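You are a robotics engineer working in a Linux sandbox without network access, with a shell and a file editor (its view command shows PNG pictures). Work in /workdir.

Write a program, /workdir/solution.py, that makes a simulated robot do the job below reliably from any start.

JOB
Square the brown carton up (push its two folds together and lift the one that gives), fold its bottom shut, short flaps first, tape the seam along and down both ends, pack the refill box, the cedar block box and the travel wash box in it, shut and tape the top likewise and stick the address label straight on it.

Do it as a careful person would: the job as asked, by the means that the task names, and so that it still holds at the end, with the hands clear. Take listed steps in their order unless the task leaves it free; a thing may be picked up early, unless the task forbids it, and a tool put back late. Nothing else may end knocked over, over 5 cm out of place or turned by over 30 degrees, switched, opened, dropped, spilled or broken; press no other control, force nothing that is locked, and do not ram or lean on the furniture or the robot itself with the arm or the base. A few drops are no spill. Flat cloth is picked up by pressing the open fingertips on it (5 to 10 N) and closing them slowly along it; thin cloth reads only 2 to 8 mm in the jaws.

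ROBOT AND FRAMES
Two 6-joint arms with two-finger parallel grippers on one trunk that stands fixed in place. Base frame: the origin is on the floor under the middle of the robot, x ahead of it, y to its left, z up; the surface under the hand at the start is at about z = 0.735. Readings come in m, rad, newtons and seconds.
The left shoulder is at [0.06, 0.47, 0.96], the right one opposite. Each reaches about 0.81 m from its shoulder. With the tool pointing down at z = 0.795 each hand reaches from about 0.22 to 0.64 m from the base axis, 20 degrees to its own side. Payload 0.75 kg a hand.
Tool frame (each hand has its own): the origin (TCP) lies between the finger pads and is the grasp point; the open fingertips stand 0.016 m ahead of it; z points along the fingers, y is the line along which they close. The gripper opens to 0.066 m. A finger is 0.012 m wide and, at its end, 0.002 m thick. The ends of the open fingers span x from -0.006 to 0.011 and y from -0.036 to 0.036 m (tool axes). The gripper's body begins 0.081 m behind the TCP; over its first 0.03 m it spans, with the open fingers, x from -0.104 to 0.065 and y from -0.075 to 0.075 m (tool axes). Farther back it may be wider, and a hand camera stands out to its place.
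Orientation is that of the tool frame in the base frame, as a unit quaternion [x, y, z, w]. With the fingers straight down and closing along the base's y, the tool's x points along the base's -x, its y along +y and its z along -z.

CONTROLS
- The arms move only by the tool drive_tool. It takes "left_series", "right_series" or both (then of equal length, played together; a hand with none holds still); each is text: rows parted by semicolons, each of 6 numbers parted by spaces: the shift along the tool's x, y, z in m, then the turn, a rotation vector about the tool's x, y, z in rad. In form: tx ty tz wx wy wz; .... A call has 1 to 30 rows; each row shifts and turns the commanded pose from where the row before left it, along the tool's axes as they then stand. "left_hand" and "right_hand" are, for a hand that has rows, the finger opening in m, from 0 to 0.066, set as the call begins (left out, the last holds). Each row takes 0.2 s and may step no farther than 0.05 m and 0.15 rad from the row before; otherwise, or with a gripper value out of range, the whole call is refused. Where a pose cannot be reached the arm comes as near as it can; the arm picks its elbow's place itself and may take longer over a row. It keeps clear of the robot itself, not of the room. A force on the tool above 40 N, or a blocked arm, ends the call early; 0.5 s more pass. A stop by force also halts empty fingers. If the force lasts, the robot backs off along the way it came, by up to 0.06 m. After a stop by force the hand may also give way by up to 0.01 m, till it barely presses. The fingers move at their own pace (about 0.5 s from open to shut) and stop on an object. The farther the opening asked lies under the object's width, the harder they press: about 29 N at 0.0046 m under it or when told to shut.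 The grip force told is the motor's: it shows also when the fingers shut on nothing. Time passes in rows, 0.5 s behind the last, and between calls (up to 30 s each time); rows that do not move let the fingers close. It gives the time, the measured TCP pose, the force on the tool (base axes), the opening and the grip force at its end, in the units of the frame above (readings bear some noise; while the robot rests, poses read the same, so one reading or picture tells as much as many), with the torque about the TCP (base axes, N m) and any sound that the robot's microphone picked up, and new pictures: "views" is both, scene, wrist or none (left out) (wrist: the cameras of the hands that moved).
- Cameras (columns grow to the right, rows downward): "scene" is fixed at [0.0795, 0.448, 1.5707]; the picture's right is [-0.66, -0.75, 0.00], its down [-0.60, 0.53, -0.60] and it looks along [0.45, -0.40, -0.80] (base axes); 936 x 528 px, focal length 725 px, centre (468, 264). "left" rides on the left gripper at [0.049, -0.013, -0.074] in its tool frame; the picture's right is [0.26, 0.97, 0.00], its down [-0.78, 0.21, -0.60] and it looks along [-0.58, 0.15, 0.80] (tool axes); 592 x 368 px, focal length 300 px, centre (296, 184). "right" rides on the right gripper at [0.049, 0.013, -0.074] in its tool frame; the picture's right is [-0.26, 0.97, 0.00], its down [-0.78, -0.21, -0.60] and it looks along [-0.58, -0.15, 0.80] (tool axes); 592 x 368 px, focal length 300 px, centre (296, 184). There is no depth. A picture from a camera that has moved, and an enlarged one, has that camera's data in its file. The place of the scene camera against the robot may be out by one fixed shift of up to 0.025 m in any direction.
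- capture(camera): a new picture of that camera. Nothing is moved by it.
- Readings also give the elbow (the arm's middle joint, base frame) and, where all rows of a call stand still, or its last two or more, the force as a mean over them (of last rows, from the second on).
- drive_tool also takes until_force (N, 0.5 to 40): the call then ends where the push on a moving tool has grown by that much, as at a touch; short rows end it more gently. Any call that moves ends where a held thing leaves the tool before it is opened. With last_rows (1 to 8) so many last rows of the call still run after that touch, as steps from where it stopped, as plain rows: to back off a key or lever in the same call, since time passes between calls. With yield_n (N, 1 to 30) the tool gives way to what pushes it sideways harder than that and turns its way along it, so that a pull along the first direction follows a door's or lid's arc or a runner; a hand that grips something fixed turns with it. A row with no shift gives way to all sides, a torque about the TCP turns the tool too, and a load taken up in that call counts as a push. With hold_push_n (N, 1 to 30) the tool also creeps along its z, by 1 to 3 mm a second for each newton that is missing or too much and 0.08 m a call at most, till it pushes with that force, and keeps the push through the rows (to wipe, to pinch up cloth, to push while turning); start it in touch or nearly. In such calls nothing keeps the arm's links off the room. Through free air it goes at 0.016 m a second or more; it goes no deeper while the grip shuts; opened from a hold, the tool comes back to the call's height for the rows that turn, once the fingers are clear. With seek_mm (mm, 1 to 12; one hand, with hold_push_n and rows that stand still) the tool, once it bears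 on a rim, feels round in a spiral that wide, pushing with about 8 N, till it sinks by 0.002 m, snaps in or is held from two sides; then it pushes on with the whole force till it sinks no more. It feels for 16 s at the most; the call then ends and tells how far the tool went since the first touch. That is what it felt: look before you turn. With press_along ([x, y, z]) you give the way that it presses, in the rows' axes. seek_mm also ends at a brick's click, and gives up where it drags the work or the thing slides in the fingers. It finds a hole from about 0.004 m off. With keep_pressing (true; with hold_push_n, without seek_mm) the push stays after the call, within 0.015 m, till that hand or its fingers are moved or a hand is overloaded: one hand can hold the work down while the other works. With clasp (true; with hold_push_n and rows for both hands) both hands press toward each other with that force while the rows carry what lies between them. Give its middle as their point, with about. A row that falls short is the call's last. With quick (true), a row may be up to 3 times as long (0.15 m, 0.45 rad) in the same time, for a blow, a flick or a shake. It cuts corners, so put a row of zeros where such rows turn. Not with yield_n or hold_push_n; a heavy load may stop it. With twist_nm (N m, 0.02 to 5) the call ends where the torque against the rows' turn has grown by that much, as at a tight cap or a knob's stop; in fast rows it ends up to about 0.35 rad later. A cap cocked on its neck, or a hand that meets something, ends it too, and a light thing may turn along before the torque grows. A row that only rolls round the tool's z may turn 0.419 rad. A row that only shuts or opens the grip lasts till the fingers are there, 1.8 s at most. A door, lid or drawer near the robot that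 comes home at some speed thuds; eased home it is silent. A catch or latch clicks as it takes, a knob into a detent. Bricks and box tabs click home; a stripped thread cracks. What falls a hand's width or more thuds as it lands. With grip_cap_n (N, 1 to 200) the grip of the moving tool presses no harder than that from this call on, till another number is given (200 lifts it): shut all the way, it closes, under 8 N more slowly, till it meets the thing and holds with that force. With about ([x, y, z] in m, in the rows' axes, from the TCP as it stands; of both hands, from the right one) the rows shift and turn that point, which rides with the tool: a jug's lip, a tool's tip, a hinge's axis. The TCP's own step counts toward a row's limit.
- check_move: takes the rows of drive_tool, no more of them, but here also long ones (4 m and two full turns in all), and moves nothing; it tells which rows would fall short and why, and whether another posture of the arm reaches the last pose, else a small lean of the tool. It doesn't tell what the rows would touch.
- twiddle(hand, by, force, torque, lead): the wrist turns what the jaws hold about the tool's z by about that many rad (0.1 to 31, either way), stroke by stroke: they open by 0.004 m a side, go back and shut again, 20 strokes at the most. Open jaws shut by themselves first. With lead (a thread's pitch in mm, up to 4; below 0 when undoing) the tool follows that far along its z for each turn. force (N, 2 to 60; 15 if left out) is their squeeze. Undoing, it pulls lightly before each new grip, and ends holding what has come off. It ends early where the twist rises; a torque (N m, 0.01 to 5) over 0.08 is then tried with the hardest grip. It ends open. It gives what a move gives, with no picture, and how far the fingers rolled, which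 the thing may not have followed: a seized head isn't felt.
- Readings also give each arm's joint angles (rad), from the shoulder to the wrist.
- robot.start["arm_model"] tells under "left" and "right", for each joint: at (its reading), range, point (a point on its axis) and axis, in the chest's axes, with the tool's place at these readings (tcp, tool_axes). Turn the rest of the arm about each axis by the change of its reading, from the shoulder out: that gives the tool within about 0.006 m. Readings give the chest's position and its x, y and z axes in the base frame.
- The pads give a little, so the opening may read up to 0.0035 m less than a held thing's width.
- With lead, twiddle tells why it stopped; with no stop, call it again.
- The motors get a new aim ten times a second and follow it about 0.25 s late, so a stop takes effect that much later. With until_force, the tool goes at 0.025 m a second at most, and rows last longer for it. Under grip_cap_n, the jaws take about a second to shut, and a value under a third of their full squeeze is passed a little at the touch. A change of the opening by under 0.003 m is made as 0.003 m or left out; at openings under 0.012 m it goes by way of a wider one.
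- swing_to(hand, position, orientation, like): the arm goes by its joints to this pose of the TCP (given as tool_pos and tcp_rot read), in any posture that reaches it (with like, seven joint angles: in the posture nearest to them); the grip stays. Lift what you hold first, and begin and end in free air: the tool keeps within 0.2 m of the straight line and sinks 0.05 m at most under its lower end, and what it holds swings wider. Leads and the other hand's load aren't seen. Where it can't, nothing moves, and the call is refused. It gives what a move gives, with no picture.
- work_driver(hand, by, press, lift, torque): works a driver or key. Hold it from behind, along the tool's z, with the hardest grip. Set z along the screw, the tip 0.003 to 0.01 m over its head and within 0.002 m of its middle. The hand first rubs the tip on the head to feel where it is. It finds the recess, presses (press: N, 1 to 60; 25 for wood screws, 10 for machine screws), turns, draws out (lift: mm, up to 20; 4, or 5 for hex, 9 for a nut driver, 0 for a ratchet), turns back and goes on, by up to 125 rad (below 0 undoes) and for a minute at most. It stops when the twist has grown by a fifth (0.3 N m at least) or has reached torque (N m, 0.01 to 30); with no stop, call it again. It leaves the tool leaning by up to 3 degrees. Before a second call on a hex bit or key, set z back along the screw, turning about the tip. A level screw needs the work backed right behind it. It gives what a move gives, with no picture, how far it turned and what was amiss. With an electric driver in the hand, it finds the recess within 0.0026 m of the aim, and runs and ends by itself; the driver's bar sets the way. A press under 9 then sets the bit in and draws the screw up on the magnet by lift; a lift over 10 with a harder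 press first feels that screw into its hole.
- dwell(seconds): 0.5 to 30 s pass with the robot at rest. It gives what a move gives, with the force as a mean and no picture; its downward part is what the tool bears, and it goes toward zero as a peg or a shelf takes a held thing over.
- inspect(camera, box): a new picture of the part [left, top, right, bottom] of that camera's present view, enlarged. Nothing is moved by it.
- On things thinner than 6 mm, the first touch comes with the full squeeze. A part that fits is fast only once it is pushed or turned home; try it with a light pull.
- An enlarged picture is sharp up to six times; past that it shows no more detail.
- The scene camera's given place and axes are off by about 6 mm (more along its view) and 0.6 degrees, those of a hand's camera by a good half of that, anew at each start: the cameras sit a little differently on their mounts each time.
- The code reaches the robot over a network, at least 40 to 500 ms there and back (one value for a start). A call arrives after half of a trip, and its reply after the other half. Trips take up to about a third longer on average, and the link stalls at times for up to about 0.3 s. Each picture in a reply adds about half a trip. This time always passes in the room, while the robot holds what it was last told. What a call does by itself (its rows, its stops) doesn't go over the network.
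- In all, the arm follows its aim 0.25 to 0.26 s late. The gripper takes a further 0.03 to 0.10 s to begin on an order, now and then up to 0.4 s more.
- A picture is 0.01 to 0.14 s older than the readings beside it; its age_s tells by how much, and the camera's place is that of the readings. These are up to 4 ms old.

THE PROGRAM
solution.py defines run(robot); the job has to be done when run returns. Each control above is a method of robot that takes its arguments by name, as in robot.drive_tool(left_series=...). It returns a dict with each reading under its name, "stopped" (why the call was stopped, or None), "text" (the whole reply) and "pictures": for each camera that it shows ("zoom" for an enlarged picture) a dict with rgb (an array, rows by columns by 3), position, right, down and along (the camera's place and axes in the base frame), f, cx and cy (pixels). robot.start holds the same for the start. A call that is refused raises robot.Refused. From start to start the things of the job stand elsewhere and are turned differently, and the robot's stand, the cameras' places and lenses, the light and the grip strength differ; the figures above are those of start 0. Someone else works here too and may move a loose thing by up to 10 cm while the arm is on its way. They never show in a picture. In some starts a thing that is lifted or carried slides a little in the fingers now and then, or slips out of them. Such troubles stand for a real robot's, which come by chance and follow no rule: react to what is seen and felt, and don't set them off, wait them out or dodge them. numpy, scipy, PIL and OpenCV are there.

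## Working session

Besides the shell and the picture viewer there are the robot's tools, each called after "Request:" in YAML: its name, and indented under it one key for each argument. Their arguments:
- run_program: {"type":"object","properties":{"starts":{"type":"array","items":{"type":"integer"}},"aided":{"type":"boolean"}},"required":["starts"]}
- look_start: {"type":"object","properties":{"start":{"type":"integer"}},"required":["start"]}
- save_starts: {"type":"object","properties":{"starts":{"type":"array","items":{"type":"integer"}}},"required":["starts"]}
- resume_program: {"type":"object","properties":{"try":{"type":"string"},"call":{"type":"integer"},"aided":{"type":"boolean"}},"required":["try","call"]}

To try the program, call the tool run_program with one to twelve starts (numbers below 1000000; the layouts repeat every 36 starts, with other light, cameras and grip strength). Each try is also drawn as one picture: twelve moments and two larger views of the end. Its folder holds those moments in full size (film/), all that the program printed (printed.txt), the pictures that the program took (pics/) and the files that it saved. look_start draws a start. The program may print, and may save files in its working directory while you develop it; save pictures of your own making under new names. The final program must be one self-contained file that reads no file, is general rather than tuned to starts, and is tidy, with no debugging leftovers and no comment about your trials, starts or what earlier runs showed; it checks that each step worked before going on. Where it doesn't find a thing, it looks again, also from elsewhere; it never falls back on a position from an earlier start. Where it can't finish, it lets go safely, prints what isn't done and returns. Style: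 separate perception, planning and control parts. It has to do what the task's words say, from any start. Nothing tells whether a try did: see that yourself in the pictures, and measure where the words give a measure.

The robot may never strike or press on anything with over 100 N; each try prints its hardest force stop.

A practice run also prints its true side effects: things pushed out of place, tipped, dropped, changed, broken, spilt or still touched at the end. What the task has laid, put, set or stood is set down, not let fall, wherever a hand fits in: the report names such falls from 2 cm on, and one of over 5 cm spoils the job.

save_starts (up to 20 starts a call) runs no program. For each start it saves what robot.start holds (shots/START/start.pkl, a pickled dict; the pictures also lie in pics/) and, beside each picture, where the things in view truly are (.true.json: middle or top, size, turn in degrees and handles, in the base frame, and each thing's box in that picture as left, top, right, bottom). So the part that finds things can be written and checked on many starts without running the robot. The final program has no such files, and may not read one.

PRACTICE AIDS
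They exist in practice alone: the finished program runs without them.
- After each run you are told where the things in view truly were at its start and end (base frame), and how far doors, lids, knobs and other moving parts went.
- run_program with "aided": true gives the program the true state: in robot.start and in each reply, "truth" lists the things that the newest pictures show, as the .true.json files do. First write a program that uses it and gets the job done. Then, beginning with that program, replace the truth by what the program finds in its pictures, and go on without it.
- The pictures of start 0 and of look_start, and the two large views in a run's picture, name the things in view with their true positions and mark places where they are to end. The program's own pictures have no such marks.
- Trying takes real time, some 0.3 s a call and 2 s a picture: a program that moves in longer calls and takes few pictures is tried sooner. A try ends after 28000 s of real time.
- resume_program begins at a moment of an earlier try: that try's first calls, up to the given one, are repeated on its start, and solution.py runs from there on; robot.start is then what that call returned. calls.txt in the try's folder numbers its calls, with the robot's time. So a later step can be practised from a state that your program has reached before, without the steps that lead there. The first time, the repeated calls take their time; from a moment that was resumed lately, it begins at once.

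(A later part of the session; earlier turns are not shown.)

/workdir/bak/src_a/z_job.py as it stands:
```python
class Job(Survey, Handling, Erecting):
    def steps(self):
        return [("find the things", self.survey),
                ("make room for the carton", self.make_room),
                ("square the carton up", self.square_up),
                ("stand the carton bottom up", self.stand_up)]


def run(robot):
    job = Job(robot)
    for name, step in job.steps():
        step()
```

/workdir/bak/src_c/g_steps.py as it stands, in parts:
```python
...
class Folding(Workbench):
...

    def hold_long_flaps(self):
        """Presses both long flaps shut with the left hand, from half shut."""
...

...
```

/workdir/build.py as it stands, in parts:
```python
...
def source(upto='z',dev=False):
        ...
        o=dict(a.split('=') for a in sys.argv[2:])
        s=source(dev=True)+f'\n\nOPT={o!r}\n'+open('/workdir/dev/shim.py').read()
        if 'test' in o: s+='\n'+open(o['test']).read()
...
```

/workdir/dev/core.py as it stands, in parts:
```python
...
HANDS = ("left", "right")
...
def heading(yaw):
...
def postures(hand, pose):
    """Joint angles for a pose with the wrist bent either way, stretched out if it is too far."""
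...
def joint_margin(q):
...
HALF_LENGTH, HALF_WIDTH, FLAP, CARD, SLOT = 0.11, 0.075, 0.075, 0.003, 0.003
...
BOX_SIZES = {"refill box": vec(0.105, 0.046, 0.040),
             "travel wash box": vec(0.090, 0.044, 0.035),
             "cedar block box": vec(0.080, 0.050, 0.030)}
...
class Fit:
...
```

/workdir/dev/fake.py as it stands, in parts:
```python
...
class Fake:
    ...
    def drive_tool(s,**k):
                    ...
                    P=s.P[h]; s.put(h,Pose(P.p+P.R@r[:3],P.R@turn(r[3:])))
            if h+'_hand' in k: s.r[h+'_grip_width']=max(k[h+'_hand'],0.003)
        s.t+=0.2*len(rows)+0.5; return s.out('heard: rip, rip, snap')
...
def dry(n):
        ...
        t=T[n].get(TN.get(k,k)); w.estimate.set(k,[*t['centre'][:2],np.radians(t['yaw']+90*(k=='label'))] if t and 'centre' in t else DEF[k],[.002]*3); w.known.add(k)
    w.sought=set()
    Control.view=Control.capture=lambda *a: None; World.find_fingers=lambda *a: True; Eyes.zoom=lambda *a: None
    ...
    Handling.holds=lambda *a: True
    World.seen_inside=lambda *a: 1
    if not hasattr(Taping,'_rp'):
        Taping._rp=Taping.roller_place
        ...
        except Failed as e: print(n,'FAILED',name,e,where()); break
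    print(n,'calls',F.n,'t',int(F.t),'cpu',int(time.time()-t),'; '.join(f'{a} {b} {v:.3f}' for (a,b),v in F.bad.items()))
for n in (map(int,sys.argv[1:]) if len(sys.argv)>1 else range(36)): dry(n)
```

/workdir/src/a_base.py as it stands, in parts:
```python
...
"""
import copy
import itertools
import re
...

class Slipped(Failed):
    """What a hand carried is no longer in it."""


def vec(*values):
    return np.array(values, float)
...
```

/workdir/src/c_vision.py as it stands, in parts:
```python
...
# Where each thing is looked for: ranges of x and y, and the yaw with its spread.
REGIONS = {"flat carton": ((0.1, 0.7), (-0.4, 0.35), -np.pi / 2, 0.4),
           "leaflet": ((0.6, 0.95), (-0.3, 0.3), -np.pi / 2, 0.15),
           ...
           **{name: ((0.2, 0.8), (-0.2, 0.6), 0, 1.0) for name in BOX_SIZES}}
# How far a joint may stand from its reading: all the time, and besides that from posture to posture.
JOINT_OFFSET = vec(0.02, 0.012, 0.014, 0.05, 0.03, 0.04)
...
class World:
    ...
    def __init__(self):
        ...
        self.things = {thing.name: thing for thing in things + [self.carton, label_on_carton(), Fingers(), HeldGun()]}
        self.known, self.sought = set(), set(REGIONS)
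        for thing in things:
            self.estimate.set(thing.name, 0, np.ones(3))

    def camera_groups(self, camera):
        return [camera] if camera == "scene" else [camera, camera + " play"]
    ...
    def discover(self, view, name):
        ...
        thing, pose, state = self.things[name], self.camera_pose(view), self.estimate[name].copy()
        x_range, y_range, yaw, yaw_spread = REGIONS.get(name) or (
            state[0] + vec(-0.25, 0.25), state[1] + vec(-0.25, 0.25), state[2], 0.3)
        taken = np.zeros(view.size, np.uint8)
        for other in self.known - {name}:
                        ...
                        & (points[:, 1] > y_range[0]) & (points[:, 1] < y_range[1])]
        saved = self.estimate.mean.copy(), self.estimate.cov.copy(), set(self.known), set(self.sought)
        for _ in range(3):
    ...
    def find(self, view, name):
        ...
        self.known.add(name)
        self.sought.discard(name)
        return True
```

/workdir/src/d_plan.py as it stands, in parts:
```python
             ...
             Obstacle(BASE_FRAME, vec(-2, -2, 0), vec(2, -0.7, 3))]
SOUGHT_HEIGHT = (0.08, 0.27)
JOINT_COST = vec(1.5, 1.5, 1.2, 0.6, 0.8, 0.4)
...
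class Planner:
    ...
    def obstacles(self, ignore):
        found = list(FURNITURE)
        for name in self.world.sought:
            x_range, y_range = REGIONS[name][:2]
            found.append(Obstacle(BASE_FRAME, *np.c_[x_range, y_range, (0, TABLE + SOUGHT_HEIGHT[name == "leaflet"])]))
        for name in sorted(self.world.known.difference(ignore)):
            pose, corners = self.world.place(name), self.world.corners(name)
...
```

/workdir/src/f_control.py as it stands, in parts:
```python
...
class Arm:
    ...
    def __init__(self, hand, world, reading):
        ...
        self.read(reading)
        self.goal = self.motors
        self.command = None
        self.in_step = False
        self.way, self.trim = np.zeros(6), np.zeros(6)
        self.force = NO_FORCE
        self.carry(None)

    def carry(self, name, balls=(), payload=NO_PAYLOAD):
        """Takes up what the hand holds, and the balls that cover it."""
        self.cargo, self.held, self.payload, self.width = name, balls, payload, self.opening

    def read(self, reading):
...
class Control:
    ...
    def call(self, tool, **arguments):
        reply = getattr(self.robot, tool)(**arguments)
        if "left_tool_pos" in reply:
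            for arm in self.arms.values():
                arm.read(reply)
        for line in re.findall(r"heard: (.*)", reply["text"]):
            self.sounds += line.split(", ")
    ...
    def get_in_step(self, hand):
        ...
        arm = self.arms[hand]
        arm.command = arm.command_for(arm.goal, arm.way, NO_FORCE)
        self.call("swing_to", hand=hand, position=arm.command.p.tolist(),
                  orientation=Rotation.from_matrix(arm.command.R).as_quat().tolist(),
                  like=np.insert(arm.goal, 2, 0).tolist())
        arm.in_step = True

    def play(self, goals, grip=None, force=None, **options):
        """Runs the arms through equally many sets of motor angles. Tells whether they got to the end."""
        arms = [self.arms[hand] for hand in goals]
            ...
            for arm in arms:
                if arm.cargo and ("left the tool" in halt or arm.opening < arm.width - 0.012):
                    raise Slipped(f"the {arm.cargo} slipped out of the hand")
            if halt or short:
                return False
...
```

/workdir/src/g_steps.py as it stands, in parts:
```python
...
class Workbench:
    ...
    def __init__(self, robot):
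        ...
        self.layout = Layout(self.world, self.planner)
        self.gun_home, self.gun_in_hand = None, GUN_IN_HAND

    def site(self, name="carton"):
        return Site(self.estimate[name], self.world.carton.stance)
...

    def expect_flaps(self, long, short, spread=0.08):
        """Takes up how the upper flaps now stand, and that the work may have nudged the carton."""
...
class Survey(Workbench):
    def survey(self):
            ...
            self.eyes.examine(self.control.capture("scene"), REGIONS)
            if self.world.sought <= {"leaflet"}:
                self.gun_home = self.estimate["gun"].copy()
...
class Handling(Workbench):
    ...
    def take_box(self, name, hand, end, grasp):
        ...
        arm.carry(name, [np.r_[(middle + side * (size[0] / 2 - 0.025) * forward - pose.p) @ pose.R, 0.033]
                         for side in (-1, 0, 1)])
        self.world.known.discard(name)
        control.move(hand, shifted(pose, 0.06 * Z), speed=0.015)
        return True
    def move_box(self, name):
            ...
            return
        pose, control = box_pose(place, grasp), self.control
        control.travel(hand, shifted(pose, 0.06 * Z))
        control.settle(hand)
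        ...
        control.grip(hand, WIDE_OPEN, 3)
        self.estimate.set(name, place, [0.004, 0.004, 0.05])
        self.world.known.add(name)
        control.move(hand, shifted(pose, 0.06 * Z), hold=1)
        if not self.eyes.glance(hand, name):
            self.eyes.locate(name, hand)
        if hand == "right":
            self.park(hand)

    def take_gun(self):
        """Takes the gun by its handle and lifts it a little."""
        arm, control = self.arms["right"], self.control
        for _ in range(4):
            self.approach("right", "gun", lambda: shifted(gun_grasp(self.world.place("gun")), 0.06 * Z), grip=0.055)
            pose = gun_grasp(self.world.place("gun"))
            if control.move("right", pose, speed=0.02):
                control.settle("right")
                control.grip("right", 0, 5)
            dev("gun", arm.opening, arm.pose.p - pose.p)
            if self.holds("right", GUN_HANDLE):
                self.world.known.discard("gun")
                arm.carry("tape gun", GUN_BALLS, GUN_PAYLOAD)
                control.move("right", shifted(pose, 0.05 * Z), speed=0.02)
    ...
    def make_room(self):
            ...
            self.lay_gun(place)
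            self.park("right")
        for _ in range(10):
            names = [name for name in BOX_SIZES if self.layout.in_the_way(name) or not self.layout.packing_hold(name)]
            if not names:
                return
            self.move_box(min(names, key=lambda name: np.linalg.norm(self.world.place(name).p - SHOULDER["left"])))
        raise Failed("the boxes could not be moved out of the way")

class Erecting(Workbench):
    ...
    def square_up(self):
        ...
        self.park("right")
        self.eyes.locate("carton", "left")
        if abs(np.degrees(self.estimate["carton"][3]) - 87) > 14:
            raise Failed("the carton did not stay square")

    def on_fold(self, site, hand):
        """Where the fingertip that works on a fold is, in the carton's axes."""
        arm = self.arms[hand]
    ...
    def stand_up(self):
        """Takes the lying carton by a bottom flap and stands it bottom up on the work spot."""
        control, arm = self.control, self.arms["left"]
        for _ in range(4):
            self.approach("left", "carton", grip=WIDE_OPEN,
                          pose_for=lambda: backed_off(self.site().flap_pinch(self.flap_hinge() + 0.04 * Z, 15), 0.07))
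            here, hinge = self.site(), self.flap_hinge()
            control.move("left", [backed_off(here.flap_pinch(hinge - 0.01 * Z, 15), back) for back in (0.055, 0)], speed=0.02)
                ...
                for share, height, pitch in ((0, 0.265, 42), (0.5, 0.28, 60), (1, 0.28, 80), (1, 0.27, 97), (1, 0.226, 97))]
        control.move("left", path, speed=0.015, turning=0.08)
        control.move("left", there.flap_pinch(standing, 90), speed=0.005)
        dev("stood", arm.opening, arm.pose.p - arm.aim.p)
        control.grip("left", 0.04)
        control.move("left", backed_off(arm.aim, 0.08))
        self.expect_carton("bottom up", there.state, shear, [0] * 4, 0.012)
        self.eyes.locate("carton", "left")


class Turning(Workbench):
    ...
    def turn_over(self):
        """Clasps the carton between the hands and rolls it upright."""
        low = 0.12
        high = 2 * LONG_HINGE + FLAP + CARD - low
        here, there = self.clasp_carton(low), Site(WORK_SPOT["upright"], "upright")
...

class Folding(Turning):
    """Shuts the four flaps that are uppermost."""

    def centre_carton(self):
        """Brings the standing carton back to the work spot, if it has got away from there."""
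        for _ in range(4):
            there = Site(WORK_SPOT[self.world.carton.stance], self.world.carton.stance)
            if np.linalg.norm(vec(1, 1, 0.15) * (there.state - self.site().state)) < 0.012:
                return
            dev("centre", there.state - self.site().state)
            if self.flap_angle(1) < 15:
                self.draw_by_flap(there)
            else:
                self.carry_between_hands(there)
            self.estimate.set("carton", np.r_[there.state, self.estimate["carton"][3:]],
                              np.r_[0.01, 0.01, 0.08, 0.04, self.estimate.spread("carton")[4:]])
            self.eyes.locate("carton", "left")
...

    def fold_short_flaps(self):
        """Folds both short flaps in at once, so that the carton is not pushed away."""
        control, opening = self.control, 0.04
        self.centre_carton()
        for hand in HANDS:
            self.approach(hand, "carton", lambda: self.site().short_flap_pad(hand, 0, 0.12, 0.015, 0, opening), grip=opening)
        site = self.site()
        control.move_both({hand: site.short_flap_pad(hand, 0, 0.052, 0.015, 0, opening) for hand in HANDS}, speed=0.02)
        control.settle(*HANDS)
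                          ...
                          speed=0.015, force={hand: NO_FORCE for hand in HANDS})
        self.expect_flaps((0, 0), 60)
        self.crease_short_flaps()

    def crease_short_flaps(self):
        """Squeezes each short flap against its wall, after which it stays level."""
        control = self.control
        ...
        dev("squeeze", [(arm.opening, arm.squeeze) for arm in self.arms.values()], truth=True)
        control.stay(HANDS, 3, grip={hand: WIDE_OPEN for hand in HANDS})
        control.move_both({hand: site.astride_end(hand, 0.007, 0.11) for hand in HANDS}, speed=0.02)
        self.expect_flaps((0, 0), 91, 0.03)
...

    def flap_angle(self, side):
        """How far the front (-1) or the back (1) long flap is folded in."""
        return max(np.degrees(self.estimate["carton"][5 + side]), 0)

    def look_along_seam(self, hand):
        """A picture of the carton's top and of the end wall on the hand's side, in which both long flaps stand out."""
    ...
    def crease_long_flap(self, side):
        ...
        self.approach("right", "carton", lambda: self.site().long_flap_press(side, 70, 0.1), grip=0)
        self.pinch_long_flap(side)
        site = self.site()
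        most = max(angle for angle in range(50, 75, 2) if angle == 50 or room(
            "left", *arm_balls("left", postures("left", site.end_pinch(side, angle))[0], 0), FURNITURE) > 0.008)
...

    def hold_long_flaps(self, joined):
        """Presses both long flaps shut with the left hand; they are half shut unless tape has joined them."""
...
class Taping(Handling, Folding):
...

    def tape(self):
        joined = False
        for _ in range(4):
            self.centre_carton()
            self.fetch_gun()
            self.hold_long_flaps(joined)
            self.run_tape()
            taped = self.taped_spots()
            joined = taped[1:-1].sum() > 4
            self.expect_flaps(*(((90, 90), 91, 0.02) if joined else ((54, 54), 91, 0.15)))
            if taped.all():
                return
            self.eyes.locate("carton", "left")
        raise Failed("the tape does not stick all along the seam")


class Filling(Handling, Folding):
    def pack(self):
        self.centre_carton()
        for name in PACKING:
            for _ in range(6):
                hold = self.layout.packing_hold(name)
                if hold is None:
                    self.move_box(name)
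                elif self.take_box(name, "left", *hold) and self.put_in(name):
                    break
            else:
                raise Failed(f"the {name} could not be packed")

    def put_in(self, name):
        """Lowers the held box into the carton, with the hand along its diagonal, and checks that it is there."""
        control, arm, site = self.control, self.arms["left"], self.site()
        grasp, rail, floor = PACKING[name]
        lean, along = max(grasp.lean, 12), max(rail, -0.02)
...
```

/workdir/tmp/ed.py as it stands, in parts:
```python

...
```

View /workdir/runs/089_start5/fits/0329_left.jpg

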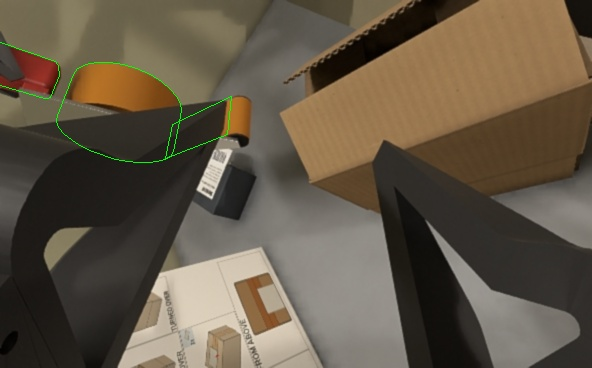

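```bash
cd /workdir && cat > tmp/e1.py <<'EOF'
exec(open('/workdir/tmp/ed.py').read())
sub('a_base.py','import copy\n','import contextlib\nimport copy\n')
swap('a_base.py','class Slipped(Failed):','def vec(','')
# control
sub('f_control.py','''        self.goal = self.motors
        self.command = None
        self.in_step = False
        self.way, self.trim = np.zeros(6), np.zeros(6)
        self.force = NO_FORCE
        self.carry(None)
''','''        self.goal, self.trim = self.motors, np.zeros(6)
        self.carry(None)
        self.stopped()
''')
sub('f_control.py','''        self.cargo, self.held, self.payload, self.width = name, balls, payload, self.opening
''','''        self.cargo, self.held, self.payload = name, balls, payload
        self.width, self.origin = self.opening, self.aim
        self.world.known.discard(name)
''')
sub('f_control.py','''        reply = getattr(self.robot, tool)(**arguments)
        if "left_tool_pos"''','''        try:
            reply = getattr(self.robot, tool)(**arguments)
        except self.robot.Refused as refusal:
            raise Failed(f"the robot refused a call: {refusal}") from refusal
        if "left_tool_pos"''')
swap('f_control.py','        arm.command = arm.command_for(arm.goal, arm.way, NO_FORCE)\n        self.call("swing_to"','    def play(','''        command = arm.command_for(arm.goal, arm.way, NO_FORCE)
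        with contextlib.suppress(Failed):
            self.call("swing_to", hand=hand, position=command.p.tolist(),
                      orientation=Rotation.from_matrix(command.R).as_quat().tolist(),
                      like=np.insert(arm.goal, 2, 0).tolist())
            arm.command, arm.in_step = command, True

''')
sub('f_control.py','''                if arm.cargo and ("left the tool" in halt or arm.opening < arm.width - 0.012):
                    raise Slipped(f"the {arm.cargo} slipped out of the hand")
''','''                cargo = arm.cargo
                if cargo and ("left the tool" in halt or arm.opening < arm.width - 0.012):
                    self.world.lose(cargo, arm.tips)
                    arm.carry(None)
                    raise Failed(f"the {cargo} slipped out of the hand")
''')
# world
sub('c_vision.py','''        self.known, self.sought = set(), set(REGIONS)
''','''        self.known, self.sought = set(), dict(REGIONS)
''')
sub('c_vision.py','''    def camera_groups(self, camera):''','''    def lose(self, name, point):
        """Takes up that a thing has fallen from about this point."""
        self.sought[name] = Region(np.clip(point[0] + vec(-0.3, 0.3), 0.17, 0.95), point[1] + vec(-0.3, 0.3),
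                                   self.estimate[name][2], 1.0)

    def camera_groups(self, camera):''')
swap('c_vision.py','REGIONS = {"flat carton"','# How far a joint','''Region = namedtuple("Region", "x y yaw yaw_spread")
REGIONS = {"flat carton": Region((0.1, 0.7), (-0.4, 0.35), -np.pi / 2, 0.4),
           "leaflet": Region((0.6, 0.95), (-0.3, 0.3), -np.pi / 2, 0.15),
           "gun": Region((0.2, 0.7), (-0.7, -0.15), -1.2, 0.4),
           "label": Region((0.35, 0.8), (-0.6, -0.12), 0, 0.45),
           **{name: Region((0.2, 0.8), (-0.2, 0.6), 0, 1.0) for name in BOX_SIZES}}
''')
sub('c_vision.py','''        x_range, y_range, yaw, yaw_spread = REGIONS.get(name) or (
            state[0] + vec(-0.25, 0.25), state[1] + vec(-0.25, 0.25), state[2], 0.3)
''','''        x_range, y_range, yaw, yaw_spread = self.sought.get(name) or Region(
            state[0] + vec(-0.2, 0.2), state[1] + vec(-0.2, 0.2), state[2], 0.4)
''')
sub('c_vision.py','set(self.known), set(self.sought)','set(self.known), dict(self.sought)')
sub('c_vision.py','        self.sought.discard(name)\n','        self.sought.pop(name, None)\n')
sub('d_plan.py','''        for name in self.world.sought:
            x_range, y_range = REGIONS[name][:2]
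            found.append(Obstacle(BASE_FRAME, *np.c_[x_range, y_range, (0, TABLE + SOUGHT_HEIGHT[name == "leaflet"])]))
''','''        for name, region in self.world.sought.items():
            height = SOUGHT_HEIGHT.get(name, 0.08)
            found.append(Obstacle(BASE_FRAME, *np.c_[region.x, region.y, (0, TABLE + height)]))
''')
sub('d_plan.py','SOUGHT_HEIGHT = (0.08, 0.27)','SOUGHT_HEIGHT = {"leaflet": 0.27, "carton": 0.28}')
sub('g_steps.py','if self.world.sought <= {"leaflet"}:','if set(self.world.sought) <= {"leaflet"}:')
sub('g_steps.py','''                         for side in (-1, 0, 1)])
        self.world.known.discard(name)
''','''                         for side in (-1, 0, 1)])
''')
sub('g_steps.py','''                self.world.known.discard("gun")
                arm.carry("tape gun", GUN_BALLS''','''                arm.carry("gun", GUN_BALLS''')
swap('g_steps.py','        pose, control = box_pose(place, grasp), self.control\n','    def take_gun(','''        self.estimate.set(name, place, [0.004, 0.004, 0.05])
        self.set_down(hand, box_pose(place, grasp))
        if hand == "right":
            self.park(hand)

    def set_down(self, hand, pose):
        """Lets go of what the hand holds at a pose, and looks where it then lies."""
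        control, name = self.control, self.arms[hand].cargo
        control.travel(hand, shifted(pose, 0.06 * Z))
        control.settle(hand)
        control.move(hand, shifted(pose, -0.001 * Z), speed=0.012)
        self.arms[hand].carry(None)
        self.world.known.add(name)
        control.grip(hand, WIDE_OPEN, 3)
        control.move(hand, shifted(backed_off(pose, 0.05), 0.01 * Z), hold=1)
        if not self.eyes.glance(hand, name):
            self.eyes.locate(name, hand)

''')
EOF
python3 tmp/e1.py && grep -n "sought\|Slipped" src/*.py dev/shim.py
```

```text
src/c_vision.py:295:        self.known, self.sought = set(), dict(REGIONS)
src/c_vision.py:301:        self.sought[name] = Region(np.clip(point[0] + vec(-0.3, 0.3), 0.17, 0.95), point[1] + vec(-0.3, 0.3),
src/c_vision.py:431:        x_range, y_range, yaw, yaw_spread = self.sought.get(name) or Region(
src/c_vision.py:445:        saved = self.estimate.mean.copy(), self.estimate.cov.copy(), set(self.known), dict(self.sought)
src/c_vision.py:456:            self.estimate.mean, self.estimate.cov, self.known, self.sought = copy.deepcopy(saved)
src/c_vision.py:472:        self.sought.pop(name, None)
src/d_plan.py:45:        for name, region in self.world.sought.items():
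src/g_steps.py:75:            if set(self.world.sought) <= {"leaflet"}:
src/g_steps.py:78:        raise Failed("not found: " + ", ".join(sorted(self.world.sought)))
```

```bash
cd /workdir && grep -h -E ' (squeeze|astride|creased|stood|pinch|flat|clasp|turn|down) ' runs/086_start*/log.txt | grep -v 'end pinch' | sed -E 's/ C\[.*//' | awk '{k=$2; $1="";$2=""; a[k]=a[k] " |" $0} END{for(k in a) print k":" a[k]}' | cut -c1-700
```

```text
astride: |  [3.6 -0.8 4.5] [-0.7 2.4 6.7] |  [1.5 -0.1 4.4] [3.9 -1.1 8.5] |  [1.8 -1.5 5.3] [-1.6 2.0 7.9] |  [3.8 -0.9 5.1] [2.0 0.4 7.8] |  [1.9 -0.4 3.7] [-0.6 3.2 6.6] |  [2.0 -1.1 5.0] [1.6 2.3 8.2]
flat: |  [29.7 -20.3 -0.1] |  [29.1 15.9 0.2] |  [27.0 -21.5 -0.1] |  [30.0 16.3 -0.1] |  [28.8 -18.5 1.3] |  [27.6 17.6 0.9] |  [25.4 -21.1 0.7] |  [28.7 16.7 0.4] |  [28.8 -21.0 -1.7] |  [31.6 23.1 15.9] |  [29.8 -21.9 -0.4] |  [31.1 16.5 0.4]
squeeze: |  16.5 3.8 15.6 4.2 |  16.5 2.7 16.3 1.6 |  17.0 3.6 16.5 2.3 |  17.3 3.3 16.7 4 |  16.8 4.1 17.2 2.3 |  16.4 3 16.4 3.3
7: |  turn the carton upright done: call 553 t 923 cpu 2 |  turn the carton upright done: call 560 t 973 cpu 2
down: |  155.9 |  157.6
clasp: |  155.4 [-1.5 78.9 116.3] [0.2 -76.3 122.7] |  157.5 [1.4 83.5 118.6] [1.1 -73.9 123.7]
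turn: |  157.1 |  156.8 |  155.6 |  159.1 |  159.3 |  158.4
stood: |  2.4 [2.1 2.9 -1.0] |  2.5 [3.1 5.0 3.5] |  2.5 [3.6 3.0 -1.6] |  2.6 [0.2 2.4 2.4] |  2.4 [1.3 4.9 1.3]
creased: |  |  |  |  |  | 
pinch: |  2.9 33.4 |  2.7 32.5 |  3.2 25.2 |  3.2 19.8 |  2.8 33
```

```bash
cd /workdir && python3 build.py final && grep -n "def set_down\|def lose\|def get_in_step\|contextlib" src/*.py && cat src/z_job.py | tail -12
```

```text
built 2421 lines
src/a_base.py:7:import contextlib
src/c_vision.py:299:    def lose(self, name, point):
src/f_control.py:137:    def get_in_step(self, hand):
src/f_control.py:141:        with contextlib.suppress(Failed):
src/g_steps.py:130:    def set_down(self, hand, pose):
                ("stick the label on", self.stick_label),
                ("take the hands clear", self.clear_hands)]

    def clear_hands(self):
        for hand in HANDS:
            self.park(hand)


def run(robot):
    job = Job(robot)
    for name, step in job.steps():
        step()
```

```bash
cd /workdir && cat > tmp/e2.py <<'EOF'
exec(open('/workdir/tmp/ed.py').read())
sub('g_steps.py','''        self.gun_home, self.gun_in_hand = None, GUN_IN_HAND
''','''        self.gun_home, self.gun_in_hand = None, GUN_IN_HAND
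        self.packed, self.joined = [], set()
''')
# stand up with the carton as cargo
sub('g_steps.py','''        control.move("left", path, speed=0.015, turning=0.08)
        control.move("left", there.flap_pinch(standing, 90), speed=0.005)
        dev("stood", arm.opening, arm.pose.p - arm.aim.p)
''','''        arm.carry("carton", [np.r_[(here.at(along, across, HALF_WIDTH) - arm.pose.p) @ arm.pose.R, 0.11]
                             for along in (-0.04, 0.04) for across in (-0.05, 0.06)])
        control.move("left", path, speed=0.015, turning=0.08)
        control.move("left", there.flap_pinch(standing, 90), speed=0.005)
        dev("stood", arm.opening, arm.pose.p - arm.aim.p)
        arm.carry(None)
        self.expect_carton("bottom up", there.state, shear, [0] * 4, 0.012)
''')
sub('g_steps.py','''        control.move("left", backed_off(arm.aim, 0.08))
        self.expect_carton("bottom up", there.state, shear, [0] * 4, 0.012)
        self.eyes.locate("carton", "left")
''','''        control.move("left", backed_off(arm.aim, 0.08))
        self.eyes.locate("carton", "left")
''')
sub('g_steps.py','''        control, arm = self.control, self.arms["left"]
        for _ in range(4):
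            self.approach("left", "carton", grip=WIDE_OPEN,''','''        control, arm = self.control, self.arms["left"]
        if self.world.carton.stance != "lying":
            return self.eyes.locate("carton", "left")
        for _ in range(4):
            self.approach("left", "carton", grip=WIDE_OPEN,''')
sub('g_steps.py','''        low = 0.12
        high =''','''        if self.world.carton.stance == "upright":
            return self.eyes.locate("carton", "left")
        self.centre_carton()
        low = 0.12
        high =''')
# centring is needed by turning as well
swap('g_steps.py','''class Folding(Turning):
    """Shuts the four flaps that are uppermost."""

    def centre_carton(self):''','''        """Brings the standing carton back''','''    def work_spot(self):
        return Site(WORK_SPOT[self.world.carton.stance], self.world.carton.stance)

    def off_spot(self):
        return np.linalg.norm(vec(1, 1, 0.15) * (self.work_spot().state - self.site().state))

    def site_on_spot(self):
        if self.off_spot() > 0.025:
            raise Failed("the carton is no longer on the work spot")
        return self.site()

    def centre_carton(self):
''')
sub('g_steps.py','''        self.eyes.locate("carton", "left")


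    def work_spot(self):''','''        self.eyes.locate("carton", "left")

    def work_spot(self):''')
sub('g_steps.py','''            there = Site(WORK_SPOT[self.world.carton.stance], self.world.carton.stance)
            if np.linalg.norm(vec(1, 1, 0.15) * (there.state - self.site().state)) < 0.012:
                return
''','''            if self.off_spot() < 0.012:
                return
            there = self.work_spot()
''')
swap('g_steps.py','''    def fold_short_flaps(self):''','''        for hand in HANDS:
            self.approach(hand, "carton", lambda: self.site().short_flap_pad''','''
class Folding(Turning):
    """Shuts the four flaps that are uppermost."""

    def fold_short_flaps(self):
        for _ in range(3):
            self.centre_carton()
            self.push_short_flaps()
            if self.crease_short_flaps():
                return
        raise Failed("the short flaps do not stay shut")

    def push_short_flaps(self):
        """Folds both short flaps in at once, so that the carton is not pushed away."""
        control, opening = self.control, 0.04
''')
sub('g_steps.py','''        site = self.site()
        control.move_both({hand: site.short_flap_pad(hand, 0, 0.052''','''        site = self.site_on_spot()
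        control.move_both({hand: site.short_flap_pad(hand, 0, 0.052''')
sub('g_steps.py','''        self.expect_flaps((0, 0), 60)
        self.crease_short_flaps()
''','''        self.expect_flaps((0, 0), 60)
''')
sub('g_steps.py','''"""Squeezes each short flap against its wall, after which it stays level."""''','''"""Squeezes each short flap against its wall, after which it stays level; tells whether both were felt."""''')
sub('g_steps.py','''        control.stay(HANDS, 3, grip={hand: WIDE_OPEN for hand in HANDS})
        control.move_both({hand: site.astride_end(hand, 0.007, 0.11)''','''        squeezed = all(arm.opening < 0.021 and arm.squeeze > 0.8 for arm in self.arms.values())
        control.stay(HANDS, 3, grip={hand: WIDE_OPEN for hand in HANDS})
        control.move_both({hand: site.astride_end(hand, 0.007, 0.11)''')
sub('g_steps.py','''        self.park("right")
        self.eyes.locate("carton", "left")

    def flap_angle(self, side):
        """How far the front (-1) or the back (1) long flap is folded in."""
        return max(np.degrees(self.estimate["carton"][5 + side]), 0)
''','''        self.park("right")
        self.eyes.locate("carton", "left")
        return squeezed
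''')
sub('g_steps.py','''    def expect_flaps(self''','''    def flap_angle(self, side):
        """How far the front (-1) or the back (1) long flap is folded in."""
        return max(np.degrees(self.estimate["carton"][5 + side]), 0)

    def expect_flaps(self''')
sub('g_steps.py','''        self.pinch_long_flap(side)
        site = self.site()
''','''        self.site_on_spot()
        self.pinch_long_flap(side)
        site = self.site()
''')
sub('g_steps.py','def hold_long_flaps(self, joined):','def hold_long_flaps(self):')
sub('g_steps.py','''        site = self.site()
        control.move("left", site.astride_seam(-0.01, 0, 0.05, 25))''','''        site, joined = self.site_on_spot(), self.world.carton.stance in self.joined
        control.move("left", site.astride_seam(-0.01, 0, 0.05, 25))''')
swap('g_steps.py','''    def tape(self):''','class Filling','''    def tape(self):
        for _ in range(4):
            self.fold_long_flaps()
            self.fetch_gun()
            self.hold_long_flaps()
            self.run_tape()
            taped = self.taped_spots()
            if taped[1:-1].sum() > 4:
                self.joined.add(self.world.carton.stance)
                self.expect_flaps((90, 90), 91, 0.02)
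            else:
                self.expect_flaps((54, 54), 91, 0.15)
            if taped.all():
                return
            self.eyes.locate("carton", "left")
        raise Failed("the tape does not stick all along the seam")


''')
swap('g_steps.py','''        self.centre_carton()
        for name in PACKING:''','''    def put_in(self, name):''','''        for name in PACKING:
            for _ in range(6):
                if name in self.packed:
                    break
                self.centre_carton()
                hold = self.layout.packing_hold(name)
                if hold is None:
                    self.move_box(name)
                elif self.take_box(name, "left", *hold):
                    self.put_in(name)
            if name not in self.packed:
                raise Failed(f"the {name} could not be packed")

''')
sub('g_steps.py','''        self.eyes.locate("carton", "left")
        return self.is_packed(name)
''','''        self.eyes.locate("carton", "left")
        if not self.is_packed(name):
            self.world.lose(name, site.centre)
            raise Failed(f"the {name} is not in the carton")
        self.packed.append(name)
''')
open('/workdir/src/z_job.py','w').write('''

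class Recovering(Taping, Filling):
    """What is done between a step that went wrong and its next attempt."""

    def withdraw(self):
        """Stops pressing, puts back what is still held, and takes the hands out of the work."""
        self.control.stay(HANDS, 2, force={hand: NO_FORCE for hand in HANDS})
        for action in (self.back_out, self.put_back, self.park):
            for hand in HANDS:
                with contextlib.suppress(Failed):
                    action(hand)

    def back_out(self, hand):
        arm = self.arms[hand]
        if not arm.cargo and 0.001 < arm.opening < 0.025:
            self.control.grip(hand, 0.04)
        if self.planner.clearance(hand, arm.joints)[0] < 0.02:
            pose = backed_off(arm.pose, 0.055 - 0.04 * abs(arm.pose.R[2, 2]))
            self.control.move(hand, [pose, shifted(pose, max(TABLE + 0.29 - pose.p[2], 0) * Z)], speed=0.015)

    def put_back(self, hand):
        arm = self.arms[hand]
        if arm.cargo == "gun":
            self.put_gun_back()
        elif arm.cargo not in (None, "label"):
            self.set_down(hand, arm.origin)

    def look_again(self):
        """Finds out how the carton now stands, and where things that have fallen lie."""
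        if "carton" in self.world.known and self.world.carton.stance != "lying":
            flaps = self.estimate["carton"][4:]
            shut = self.world.carton.stance in self.joined
            self.estimate.loosen("carton", np.r_[0.015, 0.015, 0.1, 0.05, np.where(flaps > 0.1, 0.3 * (not shut), 0)])
            for hand in HANDS[::-1]:
                self.eyes.locate("carton", hand)
                self.park(hand)
        if set(self.world.sought) - {"leaflet"} and self.gun_home is not None:
            raise Failed("not found: " + ", ".join(sorted(self.world.sought)))


class Job(Survey, Erecting, Labelling, Recovering):
    ATTEMPTS = 5

    def steps(self):
        return [("find the things", self.survey),
                ("make room for the carton", self.make_room),
                ("square the carton up", self.square_up),
                ("stand the carton bottom up", self.stand_up),
                ("fold the bottom's short flaps", self.fold_short_flaps),
                ("fold the bottom's long flaps", self.fold_long_flaps),
                ("tape the bottom", self.tape),
                ("turn the carton upright", self.turn_over),
                ("pack the three boxes", self.pack),
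                ("fold the top's short flaps", self.fold_short_flaps),
                ("fold the top's long flaps", self.fold_long_flaps),
                ("tape the top", self.tape),
                ("stick the label on", self.stick_label),
                ("take the hands clear", self.clear_hands)]

    def clear_hands(self):
        for hand in HANDS:
            self.park(hand)

    def attempt(self, step):
        """Does a step, anew after each trouble; gives the last trouble if it never worked."""
        trouble = None
        for _ in range(self.ATTEMPTS):
            try:
                if trouble:
                    self.look_again()
                step()
                return None
            except Failed as error:
                trouble = str(error)
                dev_trouble(trouble)
                self.withdraw()
                dev_save()
        return trouble


def run(robot):
    job = Job(robot)
    steps = job.steps()
    for done, (_, step) in enumerate(steps):
        trouble = job.attempt(step)
        if trouble:
            print(f"Stopped because {trouble}. Not done: " + "; ".join(name for name, _ in steps[done:]) + ".")
            return
    print("The carton is packed, taped and labelled.")
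''')
# shim
p='/workdir/dev/shim.py'; s=open(p).read()
i=s.index('def run(robot):')
s=s[:i]+'''STEP=[0]
def save(tag,first):
    if _log: Pk(open(f'state{tag}.pkl','wb')).dump((JOB,SPY.n,SPY.truth,SPY.start['pictures'],first)); open(f'state{tag}.txt','w').write(str(SPY.n))
def dev_trouble(t):
    log('TROUBLE',SPY.n,'step',STEP[0],t,[f.name for f in traceback.extract_tb(sys.exc_info()[2])][1:6]); print('TROUBLE step',STEP[0],'call',SPY.n,t[:80])
def dev_save():
    if SPY.truth:
        SPY.capture(camera='scene')
        log(SPY.n,'  after',cstate(),[(n,t['centre'],t['yaw'],t['tilt']) for n,t in SPY.truth.items() if t['at']==SPY.n and TN.get('gun')*('gun' in JOB.world.sought)==n or n in JOB.world.sought])
    save(f'T{SPY.n}',STEP[0])
def run(robot):
    global SPY,JOB
    SPY=Spy(robot); first=0
    if 'resume' in OPT:
        def miss(e): return sum(np.abs(np.delete(robot.start[h+'_joint angles'],2)-e[1][0].arms[h].motors).sum() for h in HANDS)+abs(robot.start['time']-getattr(e[1][0],'_t',robot.start['time']))
        k,(JOB,SPY.n,tr,pics,*rest)=min(((k,Un(open(f'/workdir/runs/{r}/state{k}.pkl','rb')).load()) for r,k in (x.split(':') for x in OPT['resume'].split(','))),key=miss)
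        first=rest[0] if rest else int(k)+1; SPY.truth=dict(tr,**SPY.truth); SPY.start=dict(SPY.start,pictures=pics)
        again=k[0]=='T'
    else: JOB=Job(SPY); again=False
    steps=JOB.steps()
    if 'test' in globals(): steps=test(JOB,steps)
    if 'tries' in OPT: Job.ATTEMPTS=int(OPT['tries'])
    for k,(name,step) in list(enumerate(steps))[first:min(int(OPT.get('to',99))+1,first+int(OPT.get('n',99)))]:
        t=time.process_time(); STEP[0]=k
        if again and k==first:
            step=(lambda step,once=[1]: lambda: (once and once.pop() and JOB.look_again(),step()))(step)
        try:
            try: trouble=JOB.attempt(step)
            finally: _log and pickle.dump(MOT,open('motion.pkl','wb'))
        except Exception as e:
            log('CRASH',k,name,repr(e),traceback.format_exc()[-900:]); print('CRASH',k,name,repr(e)); return
        if trouble: log('FAILED',k,name,trouble); print('FAILED',k,name,trouble); return
        log(f'=== {k} {name} done: call {SPY.n} t {SPY.t:.0f} cpu {time.process_time()-t:.0f}')
        JOB._t=SPY.t; save(k,k+1)
    print('ALL DONE')
'''
s=s.replace("    save(f'T{SPY.n}',STEP[0])","    JOB._t=SPY.t; save(f'T{SPY.n}',STEP[0])")
open(p,'w').write(s)
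# dry run
p='/workdir/dev/fake.py'; s=open(p).read()
s=s.replace("w.sought=set()","w.sought={}").replace("    World.seen_inside=lambda *a: 1\n","""    World.seen_inside=lambda *a: 1; World.seam_is_shut=World.find_held_gun=lambda *a: True; World.tape_contrast=lambda *a: dict.fromkeys(range(13),1)
    Arm.push=property(lambda s: 6*heading(WORK_SPOT['upright'][2])*(1 if (s.aim.R@ROLLER_IN_HAND+s.aim.p)[0]<0.35 else -1))
""").replace("s.r[h+'_grip_width']=max(k[h+'_hand'],0.003)","s.r[h+'_grip_width']=max(k[h+'_hand'],0.003); s.r[h+'_grasp_force']=25")
s=s.replace("    print(n,'calls'","    print(n,'gun',(1000*(w.estimate['gun']-job.gun_home)).round(),'calls'")
open(p,'w').write(s)
EOF
python3 tmp/e2.py && python3 build.py final && (timeout 560 python3 dev/fake.py 0 1 2 3 4 5 2>&1 | cut -c1-420)
```

```text
built 2517 lines
0 gun [-10.  -0.  87.] calls 528 t 891 cpu 10 stand_up l thing 0.002; fold_short_flaps/push_short_flaps arms 0.008; e/run_tape/tape_seam/roll_on_top/roll_to arms 0.010; tape/run_tape/tape_seam/roll_to r reach -0.606; tape/run_tape/tape_near_end/roll_to r reach -0.604; tape/run_tape/put_gun_back/travel arms 0.019; turn_over/move_clasp r platform -0.004; turn_over/release_clasp/move_clasp r platform -0.005; fold_long_f
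1 gun [ 0. -0.  0.] calls 524 t 880 cpu 10 fold_short_flaps/push_short_flaps arms 0.008; e/run_tape/tape_seam/roll_on_top/roll_to arms 0.010; tape/run_tape/tape_seam/roll_to r reach -0.606; tape/run_tape/tape_near_end/roll_to r reach -0.604; turn_over/move_clasp r platform -0.004; turn_over/release_clasp/move_clasp r platform -0.005; fold_long_flaps/crease_long_flap l platform 0.009; tape/run_tape/put_gun_back/travel
2 gun [ 0. -0. 87.] calls 526 t 884 cpu 10 fold_short_flaps/push_short_flaps arms 0.008; e/run_tape/tape_seam/roll_on_top/roll_to arms 0.010; tape/run_tape/tape_seam/roll_to r reach -0.606; tape/run_tape/tape_near_end/roll_to r reach -0.604; turn_over/move_clasp r platform -0.004; turn_over/release_clasp/move_clasp r platform -0.005; fold_long_flaps/crease_long_flap l platform 0.009
3 gun [ 0. -0.  0.] calls 502 t 837 cpu 9 fold_short_flaps/push_short_flaps arms 0.008; e/run_tape/tape_seam/roll_on_top/roll_to arms 0.010; tape/run_tape/tape_seam/roll_to r reach -0.606; tape/run_tape/tape_near_end/roll_to r reach -0.604; tape/run_tape/put_gun_back/travel arms 0.018; turn_over/move_clasp r platform -0.004; turn_over/release_clasp/move_clasp r platform -0.005; fold_long_flaps/crease_long_flap l plat
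4 gun [ 0. -0.  0.] calls 523 t 877 cpu 12 fold_short_flaps/push_short_flaps arms 0.008; e/run_tape/tape_seam/roll_on_top/roll_to arms 0.010; tape/run_tape/tape_seam/roll_to r reach -0.606; tape/run_tape/tape_near_end/roll_to r reach -0.604; turn_over/move_clasp r platform -0.004; turn_over/release_clasp/move_clasp r platform -0.005; g_flaps/crease_long_flap/approach/travel arms 0.017; old_long_flaps/crease_long_flap
5 gun [ 0. -0.  0.] calls 512 t 866 cpu 9 fold_short_flaps/push_short_flaps arms 0.008; e/run_tape/tape_seam/roll_on_top/roll_to arms 0.010; tape/run_tape/tape_seam/roll_to r reach -0.606; tape/run_tape/tape_near_end/roll_to r reach -0.604; tape/run_tape/put_gun_back/travel arms 0.015; turn_over/move_clasp r platform -0.004; turn_over/release_clasp/move_clasp r platform -0.005; fold_long_flaps/crease_long_flap l plat
```

```bash
cd /workdir && (timeout 570 python3 dev/fake.py $(seq 6 35) > tmp/dry.txt 2>&1; grep -E 'FAILED|Error' tmp/dry.txt; grep -oE '^[0-9]+ gun \[[^]]*\]' tmp/dry.txt | tr '\n' ' '; tr ';' '\n' < tmp/dry.txt | grep -E 'thing|jump|joint' | sed -E 's/^[0-9]+ gun.*cpu [0-9]+//; s/ -?[0-9.]+$//' | sort | uniq -c | sort -rn | head -12); python3 build.py dev
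```

```text
6 gun [ 0. -0.  0.] 7 gun [ 0. -0.  0.] 8 gun [ 0. -0.  0.] 9 gun [ 0. -0.  0.] 10 gun [ 0. -0.  0.] 11 gun [ 0. -0.  0.] 12 gun [ 0. -0.  0.] 13 gun [ 0. -0.  0.] 14 gun [ 0. -0. 87.] 15 gun [ 0. -0.  0.] 16 gun [ 0. -0.  0.] 17 gun [ 0. -0.  0.] 18 gun [ 0. -0.  0.] 19 gun [ 0. -0.  0.] 20 gun [ 0. -0.  0.] 21 gun [ 0. -0.  0.] 22 gun [ 0. -0.  0.] 23 gun [ 0. -0.  0.] 24 gun [ 0. -0.  0.] 25 gun [ 0. -0.  0.] 26 gun [ 0. -0.  0.] 27 gun [ 0. -0.  0.] 28 gun [ 0. -0.  0.] 29 gun [ 0. -0.  0.] 30 gun [ 0. -0.  0.] 31 gun [ 0. -0.  0.] 32 gun [ 0. -0.  0.] 33 gun [ 0. -0.  0.] 34 gun [ 0. -0.  0.] 35 gun [ 0. -0.  0.]       6  stick_label/take_label r joint
      5  stick_label/take_label r jump
      4  stand_up l thing
      3  stick_label/travel r joint
      1  turn_over/release_clasp/move_clasp r thing
      1  turn_over/move_clasp r thing
built 2701 lines
```

```bash
cd /workdir && python3 - <<'EOF'
import re
for l in open('tmp/dry.txt'):
    n=l.split()[0]
    b=[x.strip() for x in re.sub(r'^.*cpu \d+','',l).split(';') if re.search('thing|jump|joint',x)]
    if b: print(n,b)
EOF
```

```text
13 ['stick_label/take_label r joint -0.050', 'stick_label/travel r joint -0.042']
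15 ['stand_up l thing -0.008']
16 ['stand_up l thing -0.006']
19 ['stick_label/take_label r joint -0.075', 'stick_label/take_label r jump -6.157', 'stick_label/travel r joint 0.049']
20 ['turn_over/move_clasp r thing -0.004', 'turn_over/release_clasp/move_clasp r thing -0.005']
25 ['stick_label/take_label r jump -2.923']
28 ['stick_label/take_label r joint -0.086', 'stick_label/take_label r jump -6.171']
29 ['stand_up l thing -0.010']
30 ['stick_label/take_label r joint -0.036']
31 ['stick_label/take_label r joint -0.076', 'stick_label/take_label r jump -6.203']
32 ['stick_label/take_label r jump -0.562']
33 ['stand_up l thing 0.004', 'stick_label/take_label r joint -0.041', 'stick_label/travel r joint -0.034']
```

```bash
cd /workdir && cat > tmp/lab.py <<'EOF'
import sys,pickle; sys.path.insert(0,'/workdir'); import build; exec(build.source())
np.set_printoptions(precision=2,suppress=True,linewidth=200)
T=pickle.load(open('/workdir/tmp/truth0.pkl','rb'))
TN={'flat carton':'brown carton','leaflet':'carton leaflet','gun':'red tape gun','label':'address label'}
DEF={'gun':[.38,-.45,-1.2],'leaflet':[.76,0,-1.57],'refill box':[.35,.42,0],'cedar block box':[.56,.44,0]}
class R:
    def __init__(s,n): s.start=pickle.load(open(f'/workdir/shots/{n}/start.pkl','rb'))
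for n in range(36):
    job=Job(R(n)); w=job.world
    for k in ('gun','label','leaflet'):
        t=T[n].get(TN.get(k,k)); w.estimate.set(k,[*t['centre'][:2],np.radians(t['yaw']+90*(k=='label'))] if t and 'centre' in t else DEF[k],[.002]*3); w.known.add(k)
    w.sought={}; job.expect_carton('upright',WORK_SPOT['upright'],90,[90]*4,0.002)
    h=job.layout.label_hold(); pl=w.place('label')
    Q=np.array([postures('right',label_grasp(pl,h,*s))[h.flipped] for s in ((-0.02,0.06),(-0.015,0.01),(LABEL_DEPTH,0),(-0.008,0.06),(0,0.1))])
    ob=job.planner.obstacles(['label'])
    print(n,w.estimate['label'],tuple(h),'margin %.2f'%joint_margin(Q),'q4',Q[[0,2,4],4],'q3',Q[[0,2,4],3],'q5',Q[[0,2,4],5],'room %.3f'%room('right',*arm_balls('right',Q,0.02),ob).min())
EOF
python3 tmp/lab.py
```

```text
0 [ 0.6  -0.31 -0.4 ] (28, 1, 0) margin 0.54 q4 [0.94 0.89 0.92] q3 [-1.52 -1.67 -1.46] q5 [0.72 0.85 0.56] room 0.015
1 [ 0.61 -0.29 -0.24] (20, 1, 0) margin 0.49 q4 [0.94 0.93 0.88] q3 [-1.88 -2.01 -1.82] q5 [0.95 1.06 0.8 ] room 0.014
2 [ 0.63 -0.29 -0.61] (32, 1, 0) margin 0.39 q4 [1.1  1.01 1.11] q3 [-1.19 -1.28 -1.16] q5 [0.46 0.54 0.33] room 0.019
3 [ 0.56 -0.4  -0.1 ] (28, 1, 0) margin 0.46 q4 [0.71 0.81 0.57] q3 [-2.42 -2.59 -2.29] q5 [1.24 1.39 1.04] room 0.017
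4 [ 0.59 -0.39 -0.44] (16, 1, 0) margin 0.50 q4 [1.09 1.09 1.02] q3 [-1.9  -2.03 -1.87] q5 [1.09 1.2  0.95] room 0.025
5 [ 0.66 -0.4   0.37] (36, 1, 0) margin 0.18 q4 [0.36 0.38 0.31] q3 [2.   2.23 1.6 ] q5 [2.44 2.22 2.87] room 0.016
6 [ 0.51 -0.29 -0.02] (24, 1, 0) margin 0.63 q4 [0.91 0.97 0.79] q3 [-2.13 -2.32 -2.05] q5 [1.2  1.37 1.01] room 0.014
7 [ 0.68 -0.37  0.16] (16, 1, 1) margin 0.47 q4 [-0.79 -0.83 -0.63] q3 [0.01 0.01 0.01] q5 [-1.57 -1.57 -1.58] room 0.025
8 [ 0.61 -0.27  0.47] (28, 1, 0) margin 0.23 q4 [0.53 0.61 0.39] q3 [2.73 2.82 2.61] q5 [1.82 1.74 1.97] room 0.013
9 [ 0.55 -0.34  0.03] (32, 1, 0) margin 0.45 q4 [0.58 0.68 0.44] q3 [-2.41 -2.61 -2.21] q5 [1.17 1.35 0.92] room 0.015
10 [ 0.51 -0.23 -0.28] (16, -1, 0) margin 0.48 q4 [1.22 1.18 1.18] q3 [-1.61 -1.74 -1.61] q5 [-2.14 -2.02 -2.27] room -0.002
11 [ 0.62 -0.34  0.52] (32, 1, 0) margin 0.57 q4 [0.53 0.57 0.45] q3 [2.14 2.34 1.91] q5 [2.2  2.02 2.48] room 0.017
12 [ 0.52 -0.33  0.  ] (32, 1, 0) margin 0.60 q4 [0.66 0.75 0.55] q3 [-2.17 -2.42 -1.99] q5 [1.09 1.32 0.83] room 0.012
13 [ 0.59 -0.34  0.47] (36, 1, 0) margin 0.49 q4 [0.43 0.49 0.33] q3 [2.22 2.47 1.89] q5 [2.19 1.96 2.56] room 0.016
14 [ 0.7  -0.27  0.03] (36, 1, 0) margin 0.48 q4 [0.34 0.33 0.35] q3 [-1.65 -1.82 -1.26] q5 [ 0.34  0.5  -0.08] room 0.016
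15 [ 0.64 -0.24 -0.33] (32, 1, 0) margin 0.41 q4 [0.88 0.82 0.89] q3 [-1.33 -1.43 -1.25] q5 [0.42 0.5  0.27] room 0.019
16 [ 0.57 -0.35  0.65] (36, 1, 0) margin 0.40 q4 [0.61 0.61 0.56] q3 [1.78 2.05 1.58] q5 [2.38 2.13 2.66] room 0.017
17 [ 0.6  -0.31 -0.21] (16, 1, 0) margin 0.48 q4 [1.01 1.02 0.93] q3 [-2.05 -2.17 -2.01] q5 [1.1  1.2  0.97] room 0.025
18 [ 0.58 -0.29  0.4 ] (36, 1, 1) margin 0.74 q4 [-0.33 -0.44 -0.18] q3 [-0.33 -0.22 -0.6 ] q5 [-1.33 -1.44 -1.05] room 0.017
19 [ 0.6  -0.4   0.28] (36, 1, 0) margin 0.36 q4 [0.38 0.47 0.25] q3 [2.49 2.69 2.15] q5 [2.02 1.83 2.4 ] room 0.012
20 [ 0.52 -0.28  0.  ] (32, 1, 0) margin 0.72 q4 [0.7  0.74 0.62] q3 [-1.95 -2.2  -1.79] q5 [0.97 1.19 0.72] room 0.012
21 [ 0.61 -0.37 -0.44] (16, 1, 0) margin 0.47 q4 [1.08 1.07 1.02] q3 [-1.85 -1.98 -1.83] q5 [1.03 1.14 0.89] room 0.025
22 [ 0.56 -0.28  0.  ] (36, 1, 0) margin 0.72 q4 [0.54 0.55 0.49] q3 [-1.86 -2.12 -1.62] q5 [0.76 1.   0.45] room 0.020
23 [ 0.56 -0.38  0.  ] (32, 1, 0) margin 0.37 q4 [0.55 0.66 0.4 ] q3 [-2.51 -2.68 -2.32] q5 [1.22 1.37 0.98] room 0.012
24 [ 0.69 -0.31 -0.1 ] (16, 1, 0) margin 0.39 q4 [0.81 0.81 0.71] q3 [-2.29 -2.38 -2.21] q5 [1.09 1.16 0.96] room 0.025
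25 [ 0.69 -0.38  0.07] (32, 1, 1) margin 0.57 q4 [-0.31 -0.36 -0.17] q3 [0.38 0.29 0.66] q5 [-1.86 -1.78 -2.16] room 0.007
26 [ 0.56 -0.28  0.  ] (32, 1, 0) margin 0.69 q4 [0.62 0.65 0.55] q3 [-2.   -2.22 -1.82] q5 [0.91 1.11 0.66] room 0.012
27 [ 0.58 -0.44 -0.49] (16, 1, 0) margin 0.53 q4 [1.1  1.11 1.02] q3 [-1.95 -2.1  -1.93] q5 [1.16 1.28 1.02] room 0.025
28 [ 0.62 -0.28  0.49] (36, 1, 0) margin 0.41 q4 [0.32 0.38 0.23] q3 [2.35 2.57 1.9 ] q5 [2.17 1.96 2.64] room 0.018
29 [ 0.57 -0.32 -0.05] (16, 1, 0) margin 0.55 q4 [1.02 1.07 0.89] q3 [-2.36 -2.48 -2.32] q5 [1.31 1.4  1.18] room 0.024
30 [ 0.57 -0.46 -0.07] (36, 1, 1) margin 0.68 q4 [-0.39 -0.52 -0.23] q3 [0.39 0.25 0.64] q5 [-1.83 -1.7  -2.1 ] room 0.016
31 [ 0.64 -0.3   0.51] (36, 1, 0) margin 0.20 q4 [0.34 0.37 0.28] q3 [2.07 2.31 1.65] q5 [2.39 2.16 2.85] room 0.016
32 [ 0.51 -0.38  0.23] (36, 1, 1) margin 0.47 q4 [-0.44 -0.64 -0.24] q3 [-0.11 -0.07 -0.18] q5 [-1.51 -1.55 -1.42] room 0.012
33 [ 0.58 -0.32  0.52] (36, 1, 0) margin 0.49 q4 [0.43 0.5  0.34] q3 [2.2  2.45 1.88] q5 [2.2  1.96 2.57] room 0.016
34 [ 0.56 -0.33  0.  ] (16, 1, 0) margin 0.47 q4 [1.03 1.1  0.88] q3 [-2.48 -2.59 -2.44] q5 [1.37 1.45 1.25] room 0.018
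35 [ 0.59 -0.39 -0.4 ] (24, 1, 0) margin 0.58 q4 [0.91 0.9  0.85] q3 [-1.83 -2.   -1.76] q5 [0.96 1.11 0.79] room 0.012
```

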